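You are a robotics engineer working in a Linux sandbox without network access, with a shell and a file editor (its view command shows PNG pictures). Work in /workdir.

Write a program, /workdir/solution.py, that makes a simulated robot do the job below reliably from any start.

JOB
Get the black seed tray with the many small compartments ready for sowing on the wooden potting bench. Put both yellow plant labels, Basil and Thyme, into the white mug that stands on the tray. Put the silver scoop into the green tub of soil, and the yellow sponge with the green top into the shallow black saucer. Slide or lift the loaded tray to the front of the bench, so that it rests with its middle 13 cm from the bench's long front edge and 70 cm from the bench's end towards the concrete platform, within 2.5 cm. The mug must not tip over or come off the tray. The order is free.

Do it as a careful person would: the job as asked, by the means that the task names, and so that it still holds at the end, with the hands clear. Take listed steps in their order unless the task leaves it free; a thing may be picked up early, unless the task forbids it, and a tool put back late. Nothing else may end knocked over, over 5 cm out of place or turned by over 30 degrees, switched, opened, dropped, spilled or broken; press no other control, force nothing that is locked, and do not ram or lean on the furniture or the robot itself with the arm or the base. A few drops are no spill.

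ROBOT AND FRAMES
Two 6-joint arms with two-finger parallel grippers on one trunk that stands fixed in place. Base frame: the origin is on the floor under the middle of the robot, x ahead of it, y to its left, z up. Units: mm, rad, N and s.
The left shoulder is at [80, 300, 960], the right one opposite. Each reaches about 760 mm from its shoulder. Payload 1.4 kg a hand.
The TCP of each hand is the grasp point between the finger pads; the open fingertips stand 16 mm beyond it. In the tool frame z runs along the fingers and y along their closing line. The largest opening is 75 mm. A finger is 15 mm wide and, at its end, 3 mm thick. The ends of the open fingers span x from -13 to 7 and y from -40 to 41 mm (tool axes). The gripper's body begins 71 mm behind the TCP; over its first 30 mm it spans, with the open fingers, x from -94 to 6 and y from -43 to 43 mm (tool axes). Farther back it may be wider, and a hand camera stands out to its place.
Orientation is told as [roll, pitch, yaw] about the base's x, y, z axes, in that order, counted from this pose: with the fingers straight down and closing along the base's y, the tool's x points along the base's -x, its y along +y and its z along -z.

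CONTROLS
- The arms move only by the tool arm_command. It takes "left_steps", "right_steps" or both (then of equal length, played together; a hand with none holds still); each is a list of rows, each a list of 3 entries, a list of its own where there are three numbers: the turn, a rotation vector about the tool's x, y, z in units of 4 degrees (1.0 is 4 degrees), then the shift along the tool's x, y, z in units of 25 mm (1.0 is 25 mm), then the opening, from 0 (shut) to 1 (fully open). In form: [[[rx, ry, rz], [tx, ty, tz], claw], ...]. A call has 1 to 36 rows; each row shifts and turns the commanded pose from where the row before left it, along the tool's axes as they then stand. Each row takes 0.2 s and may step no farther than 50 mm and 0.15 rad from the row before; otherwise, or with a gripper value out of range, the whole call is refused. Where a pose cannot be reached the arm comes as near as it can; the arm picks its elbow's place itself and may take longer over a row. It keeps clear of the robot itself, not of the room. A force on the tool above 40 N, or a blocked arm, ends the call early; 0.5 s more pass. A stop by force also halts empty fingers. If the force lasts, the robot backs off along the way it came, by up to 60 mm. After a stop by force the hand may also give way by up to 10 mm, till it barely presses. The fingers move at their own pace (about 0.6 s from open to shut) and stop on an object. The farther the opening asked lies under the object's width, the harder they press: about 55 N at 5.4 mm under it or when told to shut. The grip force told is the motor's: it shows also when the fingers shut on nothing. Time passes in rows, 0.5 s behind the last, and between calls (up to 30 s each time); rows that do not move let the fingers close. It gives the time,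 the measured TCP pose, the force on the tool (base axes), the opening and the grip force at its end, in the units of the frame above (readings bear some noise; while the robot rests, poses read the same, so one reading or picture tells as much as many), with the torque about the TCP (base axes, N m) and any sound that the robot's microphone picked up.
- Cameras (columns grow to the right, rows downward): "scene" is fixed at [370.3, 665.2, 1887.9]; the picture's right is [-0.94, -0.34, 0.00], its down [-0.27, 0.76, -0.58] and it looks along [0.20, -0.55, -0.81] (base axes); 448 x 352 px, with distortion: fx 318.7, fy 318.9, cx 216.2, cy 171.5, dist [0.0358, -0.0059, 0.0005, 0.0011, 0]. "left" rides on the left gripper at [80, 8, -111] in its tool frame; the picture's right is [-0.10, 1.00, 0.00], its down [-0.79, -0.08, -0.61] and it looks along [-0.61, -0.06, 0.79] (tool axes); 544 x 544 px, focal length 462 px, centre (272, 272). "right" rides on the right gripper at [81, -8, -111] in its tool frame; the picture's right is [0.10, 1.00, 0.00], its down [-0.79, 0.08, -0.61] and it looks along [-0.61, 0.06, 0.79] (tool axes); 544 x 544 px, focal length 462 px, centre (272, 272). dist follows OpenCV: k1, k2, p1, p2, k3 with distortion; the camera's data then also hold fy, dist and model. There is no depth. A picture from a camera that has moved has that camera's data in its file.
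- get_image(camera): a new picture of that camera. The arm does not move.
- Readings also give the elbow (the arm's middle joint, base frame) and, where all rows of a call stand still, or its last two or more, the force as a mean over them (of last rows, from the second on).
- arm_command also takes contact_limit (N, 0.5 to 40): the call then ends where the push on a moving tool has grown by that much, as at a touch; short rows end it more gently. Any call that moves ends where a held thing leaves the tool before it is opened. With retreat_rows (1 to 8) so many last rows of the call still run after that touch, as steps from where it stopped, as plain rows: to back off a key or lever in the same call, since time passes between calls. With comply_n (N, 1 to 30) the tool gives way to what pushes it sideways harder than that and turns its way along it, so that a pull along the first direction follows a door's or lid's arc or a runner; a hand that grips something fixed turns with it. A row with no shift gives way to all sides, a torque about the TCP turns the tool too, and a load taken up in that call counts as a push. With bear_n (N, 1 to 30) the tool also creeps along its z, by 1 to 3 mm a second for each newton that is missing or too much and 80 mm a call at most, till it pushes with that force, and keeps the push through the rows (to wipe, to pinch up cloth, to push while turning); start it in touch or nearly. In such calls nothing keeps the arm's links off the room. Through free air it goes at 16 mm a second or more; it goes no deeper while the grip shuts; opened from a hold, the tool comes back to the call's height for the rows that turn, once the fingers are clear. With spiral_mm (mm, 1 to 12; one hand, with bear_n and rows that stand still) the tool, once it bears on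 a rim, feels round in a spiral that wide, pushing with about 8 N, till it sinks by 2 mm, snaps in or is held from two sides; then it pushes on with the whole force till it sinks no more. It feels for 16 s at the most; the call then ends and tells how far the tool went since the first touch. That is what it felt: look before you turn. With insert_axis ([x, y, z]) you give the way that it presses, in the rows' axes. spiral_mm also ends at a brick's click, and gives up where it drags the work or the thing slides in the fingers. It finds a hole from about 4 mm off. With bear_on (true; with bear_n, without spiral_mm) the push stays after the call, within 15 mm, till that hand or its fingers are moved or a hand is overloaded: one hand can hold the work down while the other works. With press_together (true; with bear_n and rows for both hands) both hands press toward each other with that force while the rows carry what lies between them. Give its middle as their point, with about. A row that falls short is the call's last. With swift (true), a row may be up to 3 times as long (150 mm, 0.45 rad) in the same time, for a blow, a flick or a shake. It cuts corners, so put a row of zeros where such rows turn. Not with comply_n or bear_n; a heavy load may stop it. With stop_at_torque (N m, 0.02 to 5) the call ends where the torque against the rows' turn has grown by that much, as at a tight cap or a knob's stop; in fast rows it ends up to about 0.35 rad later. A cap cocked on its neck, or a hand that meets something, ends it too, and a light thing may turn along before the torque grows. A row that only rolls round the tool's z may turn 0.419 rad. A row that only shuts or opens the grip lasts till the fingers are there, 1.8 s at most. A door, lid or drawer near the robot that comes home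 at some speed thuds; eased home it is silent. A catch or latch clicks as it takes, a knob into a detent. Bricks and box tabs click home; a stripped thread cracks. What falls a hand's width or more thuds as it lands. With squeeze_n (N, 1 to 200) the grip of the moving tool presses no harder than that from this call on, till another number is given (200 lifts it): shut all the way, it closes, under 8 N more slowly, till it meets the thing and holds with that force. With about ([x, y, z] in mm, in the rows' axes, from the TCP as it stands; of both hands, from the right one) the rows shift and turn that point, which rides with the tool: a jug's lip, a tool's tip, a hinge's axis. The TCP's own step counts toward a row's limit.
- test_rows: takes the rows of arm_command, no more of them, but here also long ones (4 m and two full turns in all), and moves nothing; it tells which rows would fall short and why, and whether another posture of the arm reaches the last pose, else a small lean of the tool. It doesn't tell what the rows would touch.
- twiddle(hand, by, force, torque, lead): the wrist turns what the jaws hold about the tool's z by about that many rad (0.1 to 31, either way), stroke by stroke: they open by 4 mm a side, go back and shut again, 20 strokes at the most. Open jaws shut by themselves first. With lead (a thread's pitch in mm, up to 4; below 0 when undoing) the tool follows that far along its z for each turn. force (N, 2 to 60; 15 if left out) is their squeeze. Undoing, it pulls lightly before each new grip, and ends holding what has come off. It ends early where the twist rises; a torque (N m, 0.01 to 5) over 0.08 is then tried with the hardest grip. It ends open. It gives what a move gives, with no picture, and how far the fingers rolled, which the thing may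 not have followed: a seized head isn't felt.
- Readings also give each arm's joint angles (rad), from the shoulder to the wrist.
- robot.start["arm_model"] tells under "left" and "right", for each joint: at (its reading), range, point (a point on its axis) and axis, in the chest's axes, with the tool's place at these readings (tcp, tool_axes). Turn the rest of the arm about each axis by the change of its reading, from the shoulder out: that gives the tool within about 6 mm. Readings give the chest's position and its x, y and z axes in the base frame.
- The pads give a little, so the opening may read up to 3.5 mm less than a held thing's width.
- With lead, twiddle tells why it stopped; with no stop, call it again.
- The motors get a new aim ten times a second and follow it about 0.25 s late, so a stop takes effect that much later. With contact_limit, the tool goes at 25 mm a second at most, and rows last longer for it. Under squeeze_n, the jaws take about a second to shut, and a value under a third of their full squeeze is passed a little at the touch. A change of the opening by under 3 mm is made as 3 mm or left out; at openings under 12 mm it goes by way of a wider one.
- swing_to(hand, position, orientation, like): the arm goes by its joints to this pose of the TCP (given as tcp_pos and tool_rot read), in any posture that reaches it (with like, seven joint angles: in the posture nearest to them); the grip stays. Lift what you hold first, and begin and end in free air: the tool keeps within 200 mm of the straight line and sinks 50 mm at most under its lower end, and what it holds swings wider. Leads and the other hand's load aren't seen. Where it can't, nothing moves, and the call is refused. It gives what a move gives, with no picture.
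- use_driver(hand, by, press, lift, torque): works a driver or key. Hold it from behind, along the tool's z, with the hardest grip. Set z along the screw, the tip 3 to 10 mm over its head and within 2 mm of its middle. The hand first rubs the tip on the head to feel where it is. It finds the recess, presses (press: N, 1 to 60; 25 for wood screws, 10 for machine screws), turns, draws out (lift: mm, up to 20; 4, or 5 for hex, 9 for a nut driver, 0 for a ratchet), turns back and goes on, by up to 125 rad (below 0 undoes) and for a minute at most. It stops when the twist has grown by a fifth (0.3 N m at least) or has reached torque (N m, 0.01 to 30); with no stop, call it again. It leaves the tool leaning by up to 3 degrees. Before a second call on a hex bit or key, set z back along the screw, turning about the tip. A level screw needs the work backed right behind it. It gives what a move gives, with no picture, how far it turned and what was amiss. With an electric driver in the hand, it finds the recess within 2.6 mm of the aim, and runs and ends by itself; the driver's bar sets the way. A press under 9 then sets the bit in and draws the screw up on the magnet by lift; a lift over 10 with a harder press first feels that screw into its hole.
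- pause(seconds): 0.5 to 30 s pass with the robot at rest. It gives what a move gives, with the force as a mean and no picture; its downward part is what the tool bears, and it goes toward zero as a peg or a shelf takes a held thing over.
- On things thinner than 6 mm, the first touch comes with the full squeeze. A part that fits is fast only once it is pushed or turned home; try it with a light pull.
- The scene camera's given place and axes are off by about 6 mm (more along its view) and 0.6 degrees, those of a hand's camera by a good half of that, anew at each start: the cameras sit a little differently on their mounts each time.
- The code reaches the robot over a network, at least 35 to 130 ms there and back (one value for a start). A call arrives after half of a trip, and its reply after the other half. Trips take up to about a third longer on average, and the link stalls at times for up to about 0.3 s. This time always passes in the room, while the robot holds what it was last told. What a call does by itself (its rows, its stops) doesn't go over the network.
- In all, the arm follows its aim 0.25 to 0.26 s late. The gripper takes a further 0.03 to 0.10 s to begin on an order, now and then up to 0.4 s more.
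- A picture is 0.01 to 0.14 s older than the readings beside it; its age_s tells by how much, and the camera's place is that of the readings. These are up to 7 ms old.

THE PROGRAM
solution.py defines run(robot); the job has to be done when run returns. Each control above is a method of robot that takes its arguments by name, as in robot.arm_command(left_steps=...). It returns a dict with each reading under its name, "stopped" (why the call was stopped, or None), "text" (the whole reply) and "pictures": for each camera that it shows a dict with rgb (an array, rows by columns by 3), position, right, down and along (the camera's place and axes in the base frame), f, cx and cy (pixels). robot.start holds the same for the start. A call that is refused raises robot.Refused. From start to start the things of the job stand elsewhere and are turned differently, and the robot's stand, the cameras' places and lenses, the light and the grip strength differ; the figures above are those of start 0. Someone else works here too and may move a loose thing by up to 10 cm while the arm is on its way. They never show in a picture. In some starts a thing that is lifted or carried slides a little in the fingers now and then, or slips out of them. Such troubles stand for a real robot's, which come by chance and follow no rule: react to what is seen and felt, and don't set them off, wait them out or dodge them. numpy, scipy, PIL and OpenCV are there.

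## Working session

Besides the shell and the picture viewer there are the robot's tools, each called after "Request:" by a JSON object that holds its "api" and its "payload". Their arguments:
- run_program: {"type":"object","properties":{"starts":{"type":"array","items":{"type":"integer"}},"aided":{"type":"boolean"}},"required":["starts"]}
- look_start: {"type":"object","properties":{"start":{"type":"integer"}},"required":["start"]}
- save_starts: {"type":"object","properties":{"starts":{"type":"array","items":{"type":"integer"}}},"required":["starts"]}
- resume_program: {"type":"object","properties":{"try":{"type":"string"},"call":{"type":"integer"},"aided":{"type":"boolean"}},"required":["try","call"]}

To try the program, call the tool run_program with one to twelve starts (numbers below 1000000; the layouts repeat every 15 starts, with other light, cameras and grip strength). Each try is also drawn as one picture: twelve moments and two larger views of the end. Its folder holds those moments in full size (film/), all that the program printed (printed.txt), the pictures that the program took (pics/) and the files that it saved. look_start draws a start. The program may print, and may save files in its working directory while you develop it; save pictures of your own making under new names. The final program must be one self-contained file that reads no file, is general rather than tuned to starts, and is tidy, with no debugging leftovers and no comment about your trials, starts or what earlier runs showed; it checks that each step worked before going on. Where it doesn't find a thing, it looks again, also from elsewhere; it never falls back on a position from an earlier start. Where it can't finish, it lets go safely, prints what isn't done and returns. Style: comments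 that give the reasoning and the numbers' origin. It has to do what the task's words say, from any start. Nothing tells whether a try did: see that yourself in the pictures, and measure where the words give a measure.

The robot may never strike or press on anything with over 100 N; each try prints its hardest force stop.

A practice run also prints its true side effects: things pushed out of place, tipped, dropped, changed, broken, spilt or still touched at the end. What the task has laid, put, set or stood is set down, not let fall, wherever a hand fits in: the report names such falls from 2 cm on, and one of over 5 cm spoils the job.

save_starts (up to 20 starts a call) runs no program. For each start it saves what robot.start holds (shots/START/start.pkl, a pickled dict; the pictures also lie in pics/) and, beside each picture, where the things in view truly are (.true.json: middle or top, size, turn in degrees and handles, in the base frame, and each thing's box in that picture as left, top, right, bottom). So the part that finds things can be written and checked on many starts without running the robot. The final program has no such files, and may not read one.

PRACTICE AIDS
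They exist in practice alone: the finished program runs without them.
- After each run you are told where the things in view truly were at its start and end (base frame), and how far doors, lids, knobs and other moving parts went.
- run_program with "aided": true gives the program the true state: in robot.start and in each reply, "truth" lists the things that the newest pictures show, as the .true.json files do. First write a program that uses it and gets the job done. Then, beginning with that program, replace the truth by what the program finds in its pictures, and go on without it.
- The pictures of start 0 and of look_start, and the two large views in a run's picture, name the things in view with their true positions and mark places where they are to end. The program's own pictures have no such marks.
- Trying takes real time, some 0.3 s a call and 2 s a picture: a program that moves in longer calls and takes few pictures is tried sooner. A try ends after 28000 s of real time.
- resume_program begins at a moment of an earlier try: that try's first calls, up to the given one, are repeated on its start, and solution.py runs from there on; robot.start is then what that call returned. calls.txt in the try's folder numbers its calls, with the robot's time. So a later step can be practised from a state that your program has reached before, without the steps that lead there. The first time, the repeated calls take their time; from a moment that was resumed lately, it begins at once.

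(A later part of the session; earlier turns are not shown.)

Request:
{"api": "run_program", "payload": {"starts": [1,2,3,4,5,6,7,9,10,12,13,14], "aided": true}}

```text
start 1: the program ran to its end; ended at 42 s after 29 calls; force stops 0; side effects: none; picture: runs/006_start1/film.png
truly, at the start (base frame, mm): plant label middle [560.0, -170.0, 881.0], turned 0.0 degrees; enamel mug middle [627.0, 48.0, 970.0], turned 0.0 degrees; plant label middle [546.0, -234.0, 882.0], turned -19.0 degrees; soil scoop middle [529.0, 387.0, 901.0], turned 89.0 degrees; green soil tub middle [700.0, 410.0, 926.0], turned 0.0 degrees; sponge middle [666.0, -98.0, 896.0]; black pot saucer middle [713.0, -425.0, 892.0], turned -82.0 degrees; seed tray middle [632.0, 93.0, 905.0], turned 6.0 degrees; potting bench top top [810.0, -130.0, 880.0], turned -90.0 degrees; hand brush middle [590.0, -550.0, 919.0], turned -88.0 degrees; left potting bench drawer middle [730.0, 193.0, 741.0], slid to 0.0 (shut 0.0, open 385.0); right potting bench drawer middle [730.0, -452.0, 741.0], slid to -0.0 (shut 0.0, open 385.0)
truly, at the end (base frame, mm): plant label middle [560.0, -170.0, 881.0], turned 0.0 degrees; enamel mug middle [627.0, 48.0, 970.0], turned 0.0 degrees; plant label middle [546.0, -234.0, 882.0], turned -19.0 degrees; soil scoop middle [529.0, 387.0, 901.0], turned 89.0 degrees; green soil tub middle [700.0, 410.0, 926.0], turned 0.0 degrees; sponge middle [666.0, -98.0, 896.0]; black pot saucer middle [713.0, -425.0, 892.0], turned -82.0 degrees; seed tray middle [632.0, 93.0, 905.0], turned 6.0 degrees; potting bench top top [810.0, -130.0, 880.0], turned -90.0 degrees; hand brush middle [590.0, -550.0, 919.0], turned -88.0 degrees
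truly, parts that move: left potting bench drawer slides from 0 (shut) to 385 (open) mm: 0 at the start, 0 to 0 on the way, 0 at the end; right potting bench drawer slides from 0 (shut) to 385 (open) mm: -0 at the start, -0 to -0 on the way, -0 at the end

start 2: the program ran to its end; ended at 44 s after 29 calls; force stops 0; side effects: none; picture: runs/006_start2/film.png
truly, at the start (base frame, mm): plant label middle [509.0, -170.0, 883.0], turned -2.0 degrees; enamel mug middle [645.0, 35.0, 970.0], turned 0.0 degrees; plant label middle [520.0, -230.0, 881.0], turned 0.0 degrees; soil scoop middle [487.0, 408.0, 901.0], turned 93.0 degrees; green soil tub middle [680.0, 420.0, 926.0], turned -177.0 degrees; sponge middle [672.0, -164.0, 896.0]; black pot saucer middle [630.0, -350.0, 892.0], turned 0.0 degrees; seed tray middle [650.0, 80.0, 905.0], turned 6.0 degrees; potting bench top top [760.0, -130.0, 880.0], turned -90.0 degrees; hand brush middle [540.0, -550.0, 919.0], turned -88.0 degrees; right potting bench drawer middle [680.0, -452.0, 741.0], slid to -0.0 (shut 0.0, open 385.0); left potting bench drawer middle [680.0, 193.0, 741.0], slid to 0.0 (shut 0.0, open 385.0)
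truly, at the end (base frame, mm): plant label middle [509.0, -170.0, 883.0], turned -2.0 degrees; enamel mug middle [645.0, 35.0, 970.0], turned 0.0 degrees; plant label middle [520.0, -230.0, 881.0], turned 0.0 degrees; soil scoop middle [487.0, 408.0, 901.0], turned 93.0 degrees; green soil tub middle [680.0, 420.0, 926.0], turned -177.0 degrees; sponge middle [672.0, -164.0, 896.0]; black pot saucer middle [630.0, -350.0, 892.0], turned 0.0 degrees; seed tray middle [650.0, 80.0, 905.0], turned 6.0 degrees; potting bench top top [760.0, -130.0, 880.0], turned -90.0 degrees; hand brush middle [540.0, -550.0, 919.0], turned -88.0 degrees
truly, parts that move: right potting bench drawer slides from 0 (shut) to 385 (open) mm: -0 at the start, -0 to -0 on the way, -0 at the end; left potting bench drawer slides from 0 (shut) to 385 (open) mm: 0 at the start, 0 to 0 on the way, 0 at the end

start 3: the program ran to its end; ended at 41 s after 29 calls; force stops 0; side effects: none; picture: runs/006_start3/film.png
truly, at the start (base frame, mm): plant label middle [510.0, -170.0, 882.0], turned 0.0 degrees; enamel mug middle [581.0, 59.0, 970.0], turned 0.0 degrees; plant label middle [491.0, -259.0, 881.0], turned -7.0 degrees; soil scoop middle [481.0, 447.0, 901.0], turned 88.0 degrees; green soil tub middle [667.0, 399.0, 926.0], turned -88.0 degrees; sponge middle [602.0, -130.0, 896.0]; black pot saucer middle [630.0, -350.0, 892.0], turned 0.0 degrees; seed tray middle [586.0, 104.0, 905.0], turned 6.0 degrees; potting bench top top [760.0, -130.0, 880.0], turned -90.0 degrees; hand brush middle [540.0, -550.0, 919.0], turned -88.0 degrees; left potting bench drawer middle [680.0, 193.0, 741.0], slid to 0.0 (shut 0.0, open 385.0); right potting bench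 drawer middle [680.0, -452.0, 741.0], slid to -0.0 (shut 0.0, open 385.0)
truly, at the end (base frame, mm): plant label middle [510.0, -170.0, 882.0], turned 0.0 degrees; enamel mug middle [581.0, 59.0, 970.0], turned 0.0 degrees; plant label middle [491.0, -259.0, 881.0], turned -7.0 degrees; soil scoop middle [481.0, 447.0, 901.0], turned 88.0 degrees; green soil tub middle [667.0, 399.0, 926.0], turned -88.0 degrees; sponge middle [602.0, -130.0, 896.0]; black pot saucer middle [630.0, -350.0, 892.0], turned 0.0 degrees; seed tray middle [586.0, 104.0, 905.0], turned 6.0 degrees; potting bench top top [760.0, -130.0, 880.0], turned -90.0 degrees; hand brush middle [540.0, -550.0, 919.0], turned -88.0 degrees
truly, parts that move: left potting bench drawer slides from 0 (shut) to 385 (open) mm: 0 at the start, 0 to 0 on the way, 0 at the end; right potting bench drawer slides from 0 (shut) to 385 (open) mm: -0 at the start, -0 to -0 on the way, -0 at the end

start 4: the program ran to its end; ended at 40 s after 28 calls; force stops 0; side effects: none; picture: runs/006_start4/film.png
truly, at the start (base frame, mm): plant label middle [510.0, -170.0, 881.0], turned 1.0 degrees; enamel mug middle [597.0, 30.0, 970.0], turned 0.0 degrees; plant label middle [494.0, -221.0, 883.0], turned -76.0 degrees; soil scoop middle [487.0, 435.0, 901.0], turned 83.0 degrees; green soil tub middle [650.0, 410.0, 926.0], turned 0.0 degrees; sponge middle [646.0, -126.0, 896.0]; black pot saucer middle [630.0, -350.0, 892.0], turned 0.0 degrees; seed tray middle [602.0, 75.0, 905.0], turned 6.0 degrees; potting bench top top [760.0, -130.0, 880.0], turned -90.0 degrees; right potting bench drawer middle [680.0, -452.0, 741.0], slid to -0.0 (shut 0.0, open 385.0); left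 potting bench drawer middle [680.0, 193.0, 741.0], slid to 0.0 (shut 0.0, open 385.0)
truly, at the end (base frame, mm): plant label middle [510.0, -170.0, 881.0], turned 1.0 degrees; enamel mug middle [597.0, 30.0, 970.0], turned 0.0 degrees; plant label middle [494.0, -221.0, 883.0], turned -76.0 degrees; soil scoop middle [487.0, 435.0, 901.0], turned 83.0 degrees; green soil tub middle [650.0, 410.0, 926.0], turned 0.0 degrees; sponge middle [646.0, -126.0, 896.0]; black pot saucer middle [630.0, -350.0, 892.0], turned 0.0 degrees; seed tray middle [602.0, 75.0, 905.0], turned 6.0 degrees; potting bench top top [760.0, -130.0, 880.0], turned -90.0 degrees; hand brush middle [540.0, -550.0, 919.0], turned -88.0 degrees
truly, parts that move: right potting bench drawer slides from 0 (shut) to 385 (open) mm: -0 at the start, -0 to -0 on the way, -0 at the end; left potting bench drawer slides from 0 (shut) to 385 (open) mm: 0 at the start, 0 to 0 on the way, 0 at the end
UNREACHABLE [ 399.6  384.7 1145. ] -0.2778031434022099

start 5: the program ran to its end; ended at 42 s after 29 calls; force stops 0; side effects: none; picture: runs/006_start5/film.png
truly, at the start (base frame, mm): plant label middle [510.0, -170.0, 883.0], turned 0.0 degrees; enamel mug middle [584.0, 56.0, 970.0], turned 0.0 degrees; plant label middle [503.0, -194.0, 881.0], turned 8.0 degrees; soil scoop middle [495.0, 390.0, 901.0], turned 90.0 degrees; green soil tub middle [657.0, 426.0, 926.0], turned 92.0 degrees; sponge middle [607.0, -197.0, 896.0]; black pot saucer middle [630.0, -350.0, 892.0], turned 0.0 degrees; seed tray middle [589.0, 101.0, 905.0], turned 6.0 degrees; potting bench top top [760.0, -130.0, 880.0], turned -90.0 degrees; hand brush middle [540.0, -550.0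, 919.0], turned -88.0 degrees; left potting bench drawer middle [680.0, 193.0, 741.0], slid to 0.0 (shut 0.0, open 385.0); right potting bench drawer middle [680.0, -452.0, 741.0], slid to -0.0 (shut 0.0, open 385.0)
truly, at the end (base frame, mm): plant label middle [510.0, -170.0, 883.0], turned 0.0 degrees; enamel mug middle [584.0, 56.0, 970.0], turned 0.0 degrees; plant label middle [503.0, -194.0, 881.0], turned 8.0 degrees; soil scoop middle [495.0, 390.0, 901.0], turned 90.0 degrees; green soil tub middle [657.0, 426.0, 926.0], turned 92.0 degrees; sponge middle [607.0, -197.0, 896.0]; black pot saucer middle [630.0, -350.0, 892.0], turned 0.0 degrees; seed tray middle [589.0, 101.0, 905.0], turned 6.0 degrees; potting bench top top [760.0, -130.0, 880.0], turned -90.0 degrees; hand brush middle [540.0, -550.0, 919.0], turned -88.0 degrees
truly, parts that move: left potting bench drawer slides from 0 (shut) to 385 (open) mm: 0 at the start, 0 to 0 on the way, 0 at the end; right potting bench drawer slides from 0 (shut) to 385 (open) mm: -0 at the start, -0 to -0 on the way, -0 at the end

start 6: the program ran to its end; ended at 30 s after 24 calls; force stops 0; side effects: none; picture: runs/006_start6/film.png
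truly, at the start (base frame, mm): plant label middle [510.0, -270.0, 883.0], turned 0.0 degrees; enamel mug middle [580.0, -66.0, 970.0], turned 0.0 degrees; plant label middle [476.0, -294.0, 881.0], turned -2.0 degrees; soil scoop middle [495.0, 290.0, 901.0], turned 90.0 degrees; green soil tub middle [676.0, 412.0, 926.0], turned -1.0 degrees; sponge middle [693.0, -233.0, 896.0]; black pot saucer middle [630.0, -450.0, 892.0], turned 0.0 degrees; seed tray middle [585.0, -21.0, 905.0], turned 6.0 degrees; potting bench top top [760.0, -230.0, 880.0], turned -90.0 degrees; hand brush middle [540.0, -650.0, 919.0], turned -88.0 degrees; left potting bench drawer middle [680.0, 93.0, 741.0], slid to 0.0 (shut 0.0, open 385.0); right potting bench drawer middle [680.0, -552.0, 741.0], slid to -0.0 (shut 0.0, open 385.0)
truly, at the end (base frame, mm): plant label middle [510.0, -270.0, 883.0], turned 0.0 degrees; enamel mug middle [580.0, -66.0, 970.0], turned 0.0 degrees; plant label middle [476.0, -294.0, 881.0], turned -2.0 degrees; soil scoop middle [495.0, 290.0, 901.0], turned 90.0 degrees; green soil tub middle [676.0, 412.0, 926.0], turned -1.0 degrees; sponge middle [693.0, -233.0, 896.0]; black pot saucer middle [630.0, -450.0, 892.0], turned 0.0 degrees; seed tray middle [585.0, -21.0, 905.0], turned 6.0 degrees; potting bench top top [760.0, -230.0, 880.0], turned -90.0 degrees; hand brush middle [540.0, -650.0, 919.0], turned -88.0 degrees
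truly, parts that move: left potting bench drawer slides from 0 (shut) to 385 (open) mm: 0 at the start, 0 to 0 on the way, 0 at the end; right potting bench drawer slides from 0 (shut) to 385 (open) mm: -0 at the start, -0 to -0 on the way, -0 at the end
UNREACHABLE [ 396.4  203.5 1070. ] -0.028006277121318757
UNREACHABLE [ 335.8   84.5 1070. ] -0.03190190508534285
UNREACHABLE [ 328.1   75.  1145. ] -0.030901962193417898
UNREACHABLE [ 392.9  191.8 1145. ] -0.030815430914187925
UNREACHABLE [ 399.6  384.7 1145. ] -0.03128692316434467

start 7: the program ran to its end; ended at 43 s after 29 calls; force stops 0; side effects: none; picture: runs/006_start7/film.png
truly, at the start (base frame, mm): plant label middle [511.0, -268.0, 883.0], turned 3.0 degrees; enamel mug middle [578.0, -55.0, 970.0], turned 0.0 degrees; plant label middle [494.0, -295.0, 881.0], turned -75.0 degrees; soil scoop middle [479.0, 242.0, 901.0], turned 89.0 degrees; green soil tub middle [665.0, 337.0, 926.0], turned 168.0 degrees; sponge middle [679.0, -244.0, 896.0]; black pot saucer middle [630.0, -450.0, 892.0], turned 0.0 degrees; seed tray middle [583.0, -10.0, 905.0], turned 6.0 degrees; potting bench top top [760.0, -230.0, 880.0], turned -90.0 degrees; hand brush middle [540.0, -650.0, 919.0], turned -88.0 degrees; right potting bench drawer middle [680.0, -552.0, 741.0], slid to -0.0 (shut 0.0, open 385.0)
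truly, at the end (base frame, mm): plant label middle [511.0, -268.0, 883.0], turned 3.0 degrees; enamel mug middle [578.0, -55.0, 970.0], turned 0.0 degrees; plant label middle [494.0, -295.0, 881.0], turned -75.0 degrees; soil scoop middle [479.0, 242.0, 901.0], turned 89.0 degrees; green soil tub middle [665.0, 337.0, 926.0], turned 168.0 degrees; sponge middle [679.0, -244.0, 896.0]; black pot saucer middle [630.0, -450.0, 892.0], turned 0.0 degrees; seed tray middle [583.0, -10.0, 905.0], turned 6.0 degrees; potting bench top top [760.0, -230.0, 880.0], turned -90.0 degrees; hand brush middle [540.0, -650.0, 919.0], turned -88.0 degrees
truly, parts that move: right potting bench drawer slides from 0 (shut) to 385 (open) mm: -0 at the start, -0 to -0 on the way, -0 at the end; left potting bench drawer slides from 0 (shut) to 385 (open) mm: 0 at the start, 0 to 0 on the way, 0 at the end

start 9: the program ran to its end; ended at 42 s after 29 calls; force stops 0; side effects: none; picture: runs/006_start9/film.png
truly, at the start (base frame, mm): plant label middle [562.0, -170.0, 883.0], turned 3.0 degrees; enamel mug middle [630.0, 54.0, 970.0], turned 0.0 degrees; plant label middle [545.0, -223.0, 881.0], turned -16.0 degrees; soil scoop middle [545.0, 390.0, 901.0], turned 90.0 degrees; green soil tub middle [710.0, 370.0, 926.0], turned 1.0 degrees; sponge middle [706.0, -110.0, 896.0]; black pot saucer middle [680.0, -350.0, 892.0], turned 0.0 degrees; seed tray middle [635.0, 99.0, 905.0], turned 6.0 degrees; potting bench top top [810.0, -130.0, 880.0], turned -90.0 degrees; hand brush middle [590.0, -550.0, 919.0], turned -88.0 degrees; left potting bench drawer middle [730.0, 193.0, 741.0], slid to 0.0 (shut 0.0, open 385.0); right potting bench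 drawer middle [730.0, -452.0, 741.0], slid to -0.0 (shut 0.0, open 385.0)
truly, at the end (base frame, mm): plant label middle [562.0, -170.0, 883.0], turned 3.0 degrees; enamel mug middle [630.0, 54.0, 970.0], turned 0.0 degrees; plant label middle [545.0, -223.0, 881.0], turned -16.0 degrees; soil scoop middle [545.0, 390.0, 901.0], turned 90.0 degrees; green soil tub middle [710.0, 370.0, 926.0], turned 1.0 degrees; sponge middle [706.0, -110.0, 896.0]; black pot saucer middle [680.0, -350.0, 892.0], turned 0.0 degrees; seed tray middle [635.0, 99.0, 905.0], turned 6.0 degrees; potting bench top top [810.0, -130.0, 880.0], turned -90.0 degrees; hand brush middle [590.0, -550.0, 919.0], turned -88.0 degrees
truly, parts that move: left potting bench drawer slides from 0 (shut) to 385 (open) mm: 0 at the start, 0 to 0 on the way, 0 at the end; right potting bench drawer slides from 0 (shut) to 385 (open) mm: -0 at the start, -0 to -0 on the way, -0 at the end

start 10: the program ran to its end; ended at 42 s after 29 calls; force stops 0; side effects: none; picture: runs/006_start10/film.png
truly, at the start (base frame, mm): plant label middle [509.0, -120.0, 883.0], turned -2.0 degrees; enamel mug middle [645.0, 85.0, 970.0], turned 0.0 degrees; plant label middle [520.0, -180.0, 881.0], turned 0.0 degrees; soil scoop middle [495.0, 440.0, 901.0], turned 90.0 degrees; green soil tub middle [650.0, 460.0, 926.0], turned 0.0 degrees; sponge middle [650.0, -150.0, 896.0]; black pot saucer middle [630.0, -300.0, 892.0], turned 0.0 degrees; seed tray middle [650.0, 130.0, 905.0], turned 6.0 degrees; potting bench top top [760.0, -80.0, 880.0], turned -90.0 degrees; hand brush middle [540.0, -500.0, 919.0], turned -88.0 degrees; left potting bench drawer middle [680.0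, 243.0, 741.0], slid to 0.0 (shut 0.0, open 385.0); right potting bench drawer middle [680.0, -402.0, 741.0], slid to -0.0 (shut 0.0, open 385.0)
truly, at the end (base frame, mm): plant label middle [509.0, -120.0, 883.0], turned -2.0 degrees; enamel mug middle [645.0, 85.0, 970.0], turned 0.0 degrees; plant label middle [520.0, -180.0, 881.0], turned 0.0 degrees; soil scoop middle [495.0, 440.0, 901.0], turned 90.0 degrees; green soil tub middle [650.0, 460.0, 926.0], turned 0.0 degrees; sponge middle [650.0, -150.0, 896.0]; black pot saucer middle [630.0, -300.0, 892.0], turned 0.0 degrees; seed tray middle [650.0, 130.0, 905.0], turned 6.0 degrees; potting bench top top [760.0, -80.0, 880.0], turned -90.0 degrees; hand brush middle [540.0, -500.0, 919.0], turned -88.0 degrees
truly, parts that move: left potting bench drawer slides from 0 (shut) to 385 (open) mm: 0 at the start, 0 to 0 on the way, 0 at the end; right potting bench drawer slides from 0 (shut) to 385 (open) mm: -0 at the start, -0 to -0 on the way, -0 at the end

start 12: the program ran to its end; ended at 43 s after 29 calls; force stops 0; side effects: none; picture: runs/006_start12/film.png
truly, at the start (base frame, mm): plant label middle [510.0, -170.0, 883.0], turned 0.0 degrees; enamel mug middle [645.0, 35.0, 970.0], turned 0.0 degrees; plant label middle [552.0, -164.0, 881.0], turned 145.0 degrees; soil scoop middle [496.0, 390.0, 901.0], turned 90.0 degrees; green soil tub middle [658.0, 458.0, 926.0], turned 79.0 degrees; sponge middle [676.0, -192.0, 896.0]; black pot saucer middle [630.0, -350.0, 892.0], turned 0.0 degrees; seed tray middle [650.0, 80.0, 905.0], turned 6.0 degrees; hand brush middle [540.0, -550.0, 919.0], turned -88.0 degrees; left potting bench drawer middle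 [680.0, 193.0, 741.0], slid to 0.0 (shut 0.0, open 385.0); right potting bench drawer middle [680.0, -452.0, 741.0], slid to -0.0 (shut 0.0, open 385.0)
truly, at the end (base frame, mm): plant label middle [510.0, -170.0, 883.0], turned 0.0 degrees; enamel mug middle [645.0, 35.0, 970.0], turned 0.0 degrees; plant label middle [552.0, -164.0, 881.0], turned 145.0 degrees; soil scoop middle [496.0, 390.0, 901.0], turned 90.0 degrees; green soil tub middle [658.0, 458.0, 926.0], turned 79.0 degrees; sponge middle [676.0, -192.0, 896.0]; black pot saucer middle [630.0, -350.0, 892.0], turned 0.0 degrees; seed tray middle [650.0, 80.0, 905.0], turned 6.0 degrees; potting bench top top [760.0, -130.0, 880.0], turned -90.0 degrees; hand brush middle [540.0, -550.0, 919.0], turned -88.0 degrees
truly, parts that move: left potting bench drawer slides from 0 (shut) to 385 (open) mm: 0 at the start, 0 to 0 on the way, 0 at the end; right potting bench drawer slides from 0 (shut) to 385 (open) mm: -0 at the start, -0 to -0 on the way, -0 at the end

start 13: the program ran to its end; ended at 44 s after 29 calls; force stops 0; side effects: none; picture: runs/006_start13/film.png
truly, at the start (base frame, mm): plant label middle [510.0, -120.0, 883.0], turned 0.0 degrees; enamel mug middle [576.0, 90.0, 970.0], turned 0.0 degrees; plant label middle [494.0, -144.0, 881.0], turned -110.0 degrees; soil scoop middle [491.0, 409.0, 901.0], turned -88.0 degrees; green soil tub middle [664.0, 456.0, 926.0], turned -75.0 degrees; sponge middle [641.0, -93.0, 896.0]; black pot saucer middle [630.0, -300.0, 892.0], turned 0.0 degrees; seed tray middle [581.0, 135.0, 905.0], turned 6.0 degrees; potting bench top top [760.0, -80.0, 880.0], turned -90.0 degrees; hand brush middle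 [540.0, -500.0, 919.0], turned -88.0 degrees; left potting bench drawer middle [680.0, 243.0, 741.0], slid to 0.0 (shut 0.0, open 385.0); right potting bench drawer middle [680.0, -402.0, 741.0], slid to -0.0 (shut 0.0, open 385.0)
truly, at the end (base frame, mm): plant label middle [510.0, -120.0, 883.0], turned 0.0 degrees; enamel mug middle [576.0, 90.0, 970.0], turned 0.0 degrees; plant label middle [494.0, -144.0, 881.0], turned -110.0 degrees; soil scoop middle [491.0, 409.0, 901.0], turned -88.0 degrees; green soil tub middle [664.0, 456.0, 926.0], turned -75.0 degrees; sponge middle [641.0, -93.0, 896.0]; black pot saucer middle [630.0, -300.0, 892.0], turned 0.0 degrees; seed tray middle [581.0, 135.0, 905.0], turned 6.0 degrees; potting bench top top [760.0, -80.0, 880.0], turned -90.0 degrees; hand brush middle [540.0, -500.0, 919.0], turned -88.0 degrees
truly, parts that move: left potting bench drawer slides from 0 (shut) to 385 (open) mm: 0 at the start, 0 to 0 on the way, 0 at the end; right potting bench drawer slides from 0 (shut) to 385 (open) mm: -0 at the start, -0 to -0 on the way, -0 at the end

start 14: the program ran to its end; ended at 42 s after 29 calls; force stops 0; side effects: none; picture: runs/006_start14/film.png
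truly, at the start (base frame, mm): plant label middle [510.0, -220.0, 882.0], turned -1.0 degrees; enamel mug middle [582.0, -12.0, 970.0], turned 0.0 degrees; plant label middle [531.0, -256.0, 881.0], turned 151.0 degrees; soil scoop middle [498.0, 340.0, 901.0], turned 89.0 degrees; green soil tub middle [663.0, 351.0, 926.0], turned 167.0 degrees; sponge middle [665.0, -195.0, 896.0]; black pot saucer middle [669.0, -416.0, 892.0], turned 176.0 degrees; seed tray middle [587.0, 33.0, 905.0], turned 6.0 degrees; potting bench top top [760.0, -180.0, 880.0], turned -90.0 degrees; left potting bench drawer middle [680.0, 143.0, 741.0], slid to 0.0 (shut 0.0, open 385.0); hand brush middle [540.0, -600.0, 919.0], turned -88.0 degrees; right potting bench drawer middle [680.0, -502.0, 741.0], slid to -0.0 (shut 0.0, open 385.0)
truly, at the end (base frame, mm): plant label middle [510.0, -220.0, 882.0], turned -1.0 degrees; enamel mug middle [582.0, -12.0, 970.0], turned 0.0 degrees; plant label middle [531.0, -256.0, 881.0], turned 151.0 degrees; soil scoop middle [498.0, 340.0, 901.0], turned 89.0 degrees; green soil tub middle [663.0, 351.0, 926.0], turned 167.0 degrees; sponge middle [665.0, -195.0, 896.0]; black pot saucer middle [669.0, -416.0, 892.0], turned 176.0 degrees; seed tray middle [587.0, 33.0, 905.0], turned 6.0 degrees; potting bench top top [760.0, -180.0, 880.0], turned -90.0 degrees; hand brush middle [540.0, -600.0, 919.0], turned -88.0 degrees
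truly, parts that move: left potting bench drawer slides from 0 (shut) to 385 (open) mm: 0 at the start, 0 to 0 on the way, 0 at the end; right potting bench drawer slides from 0 (shut) to 385 (open) mm: -0 at the start, -0 to -0 on the way, -0 at the end
```

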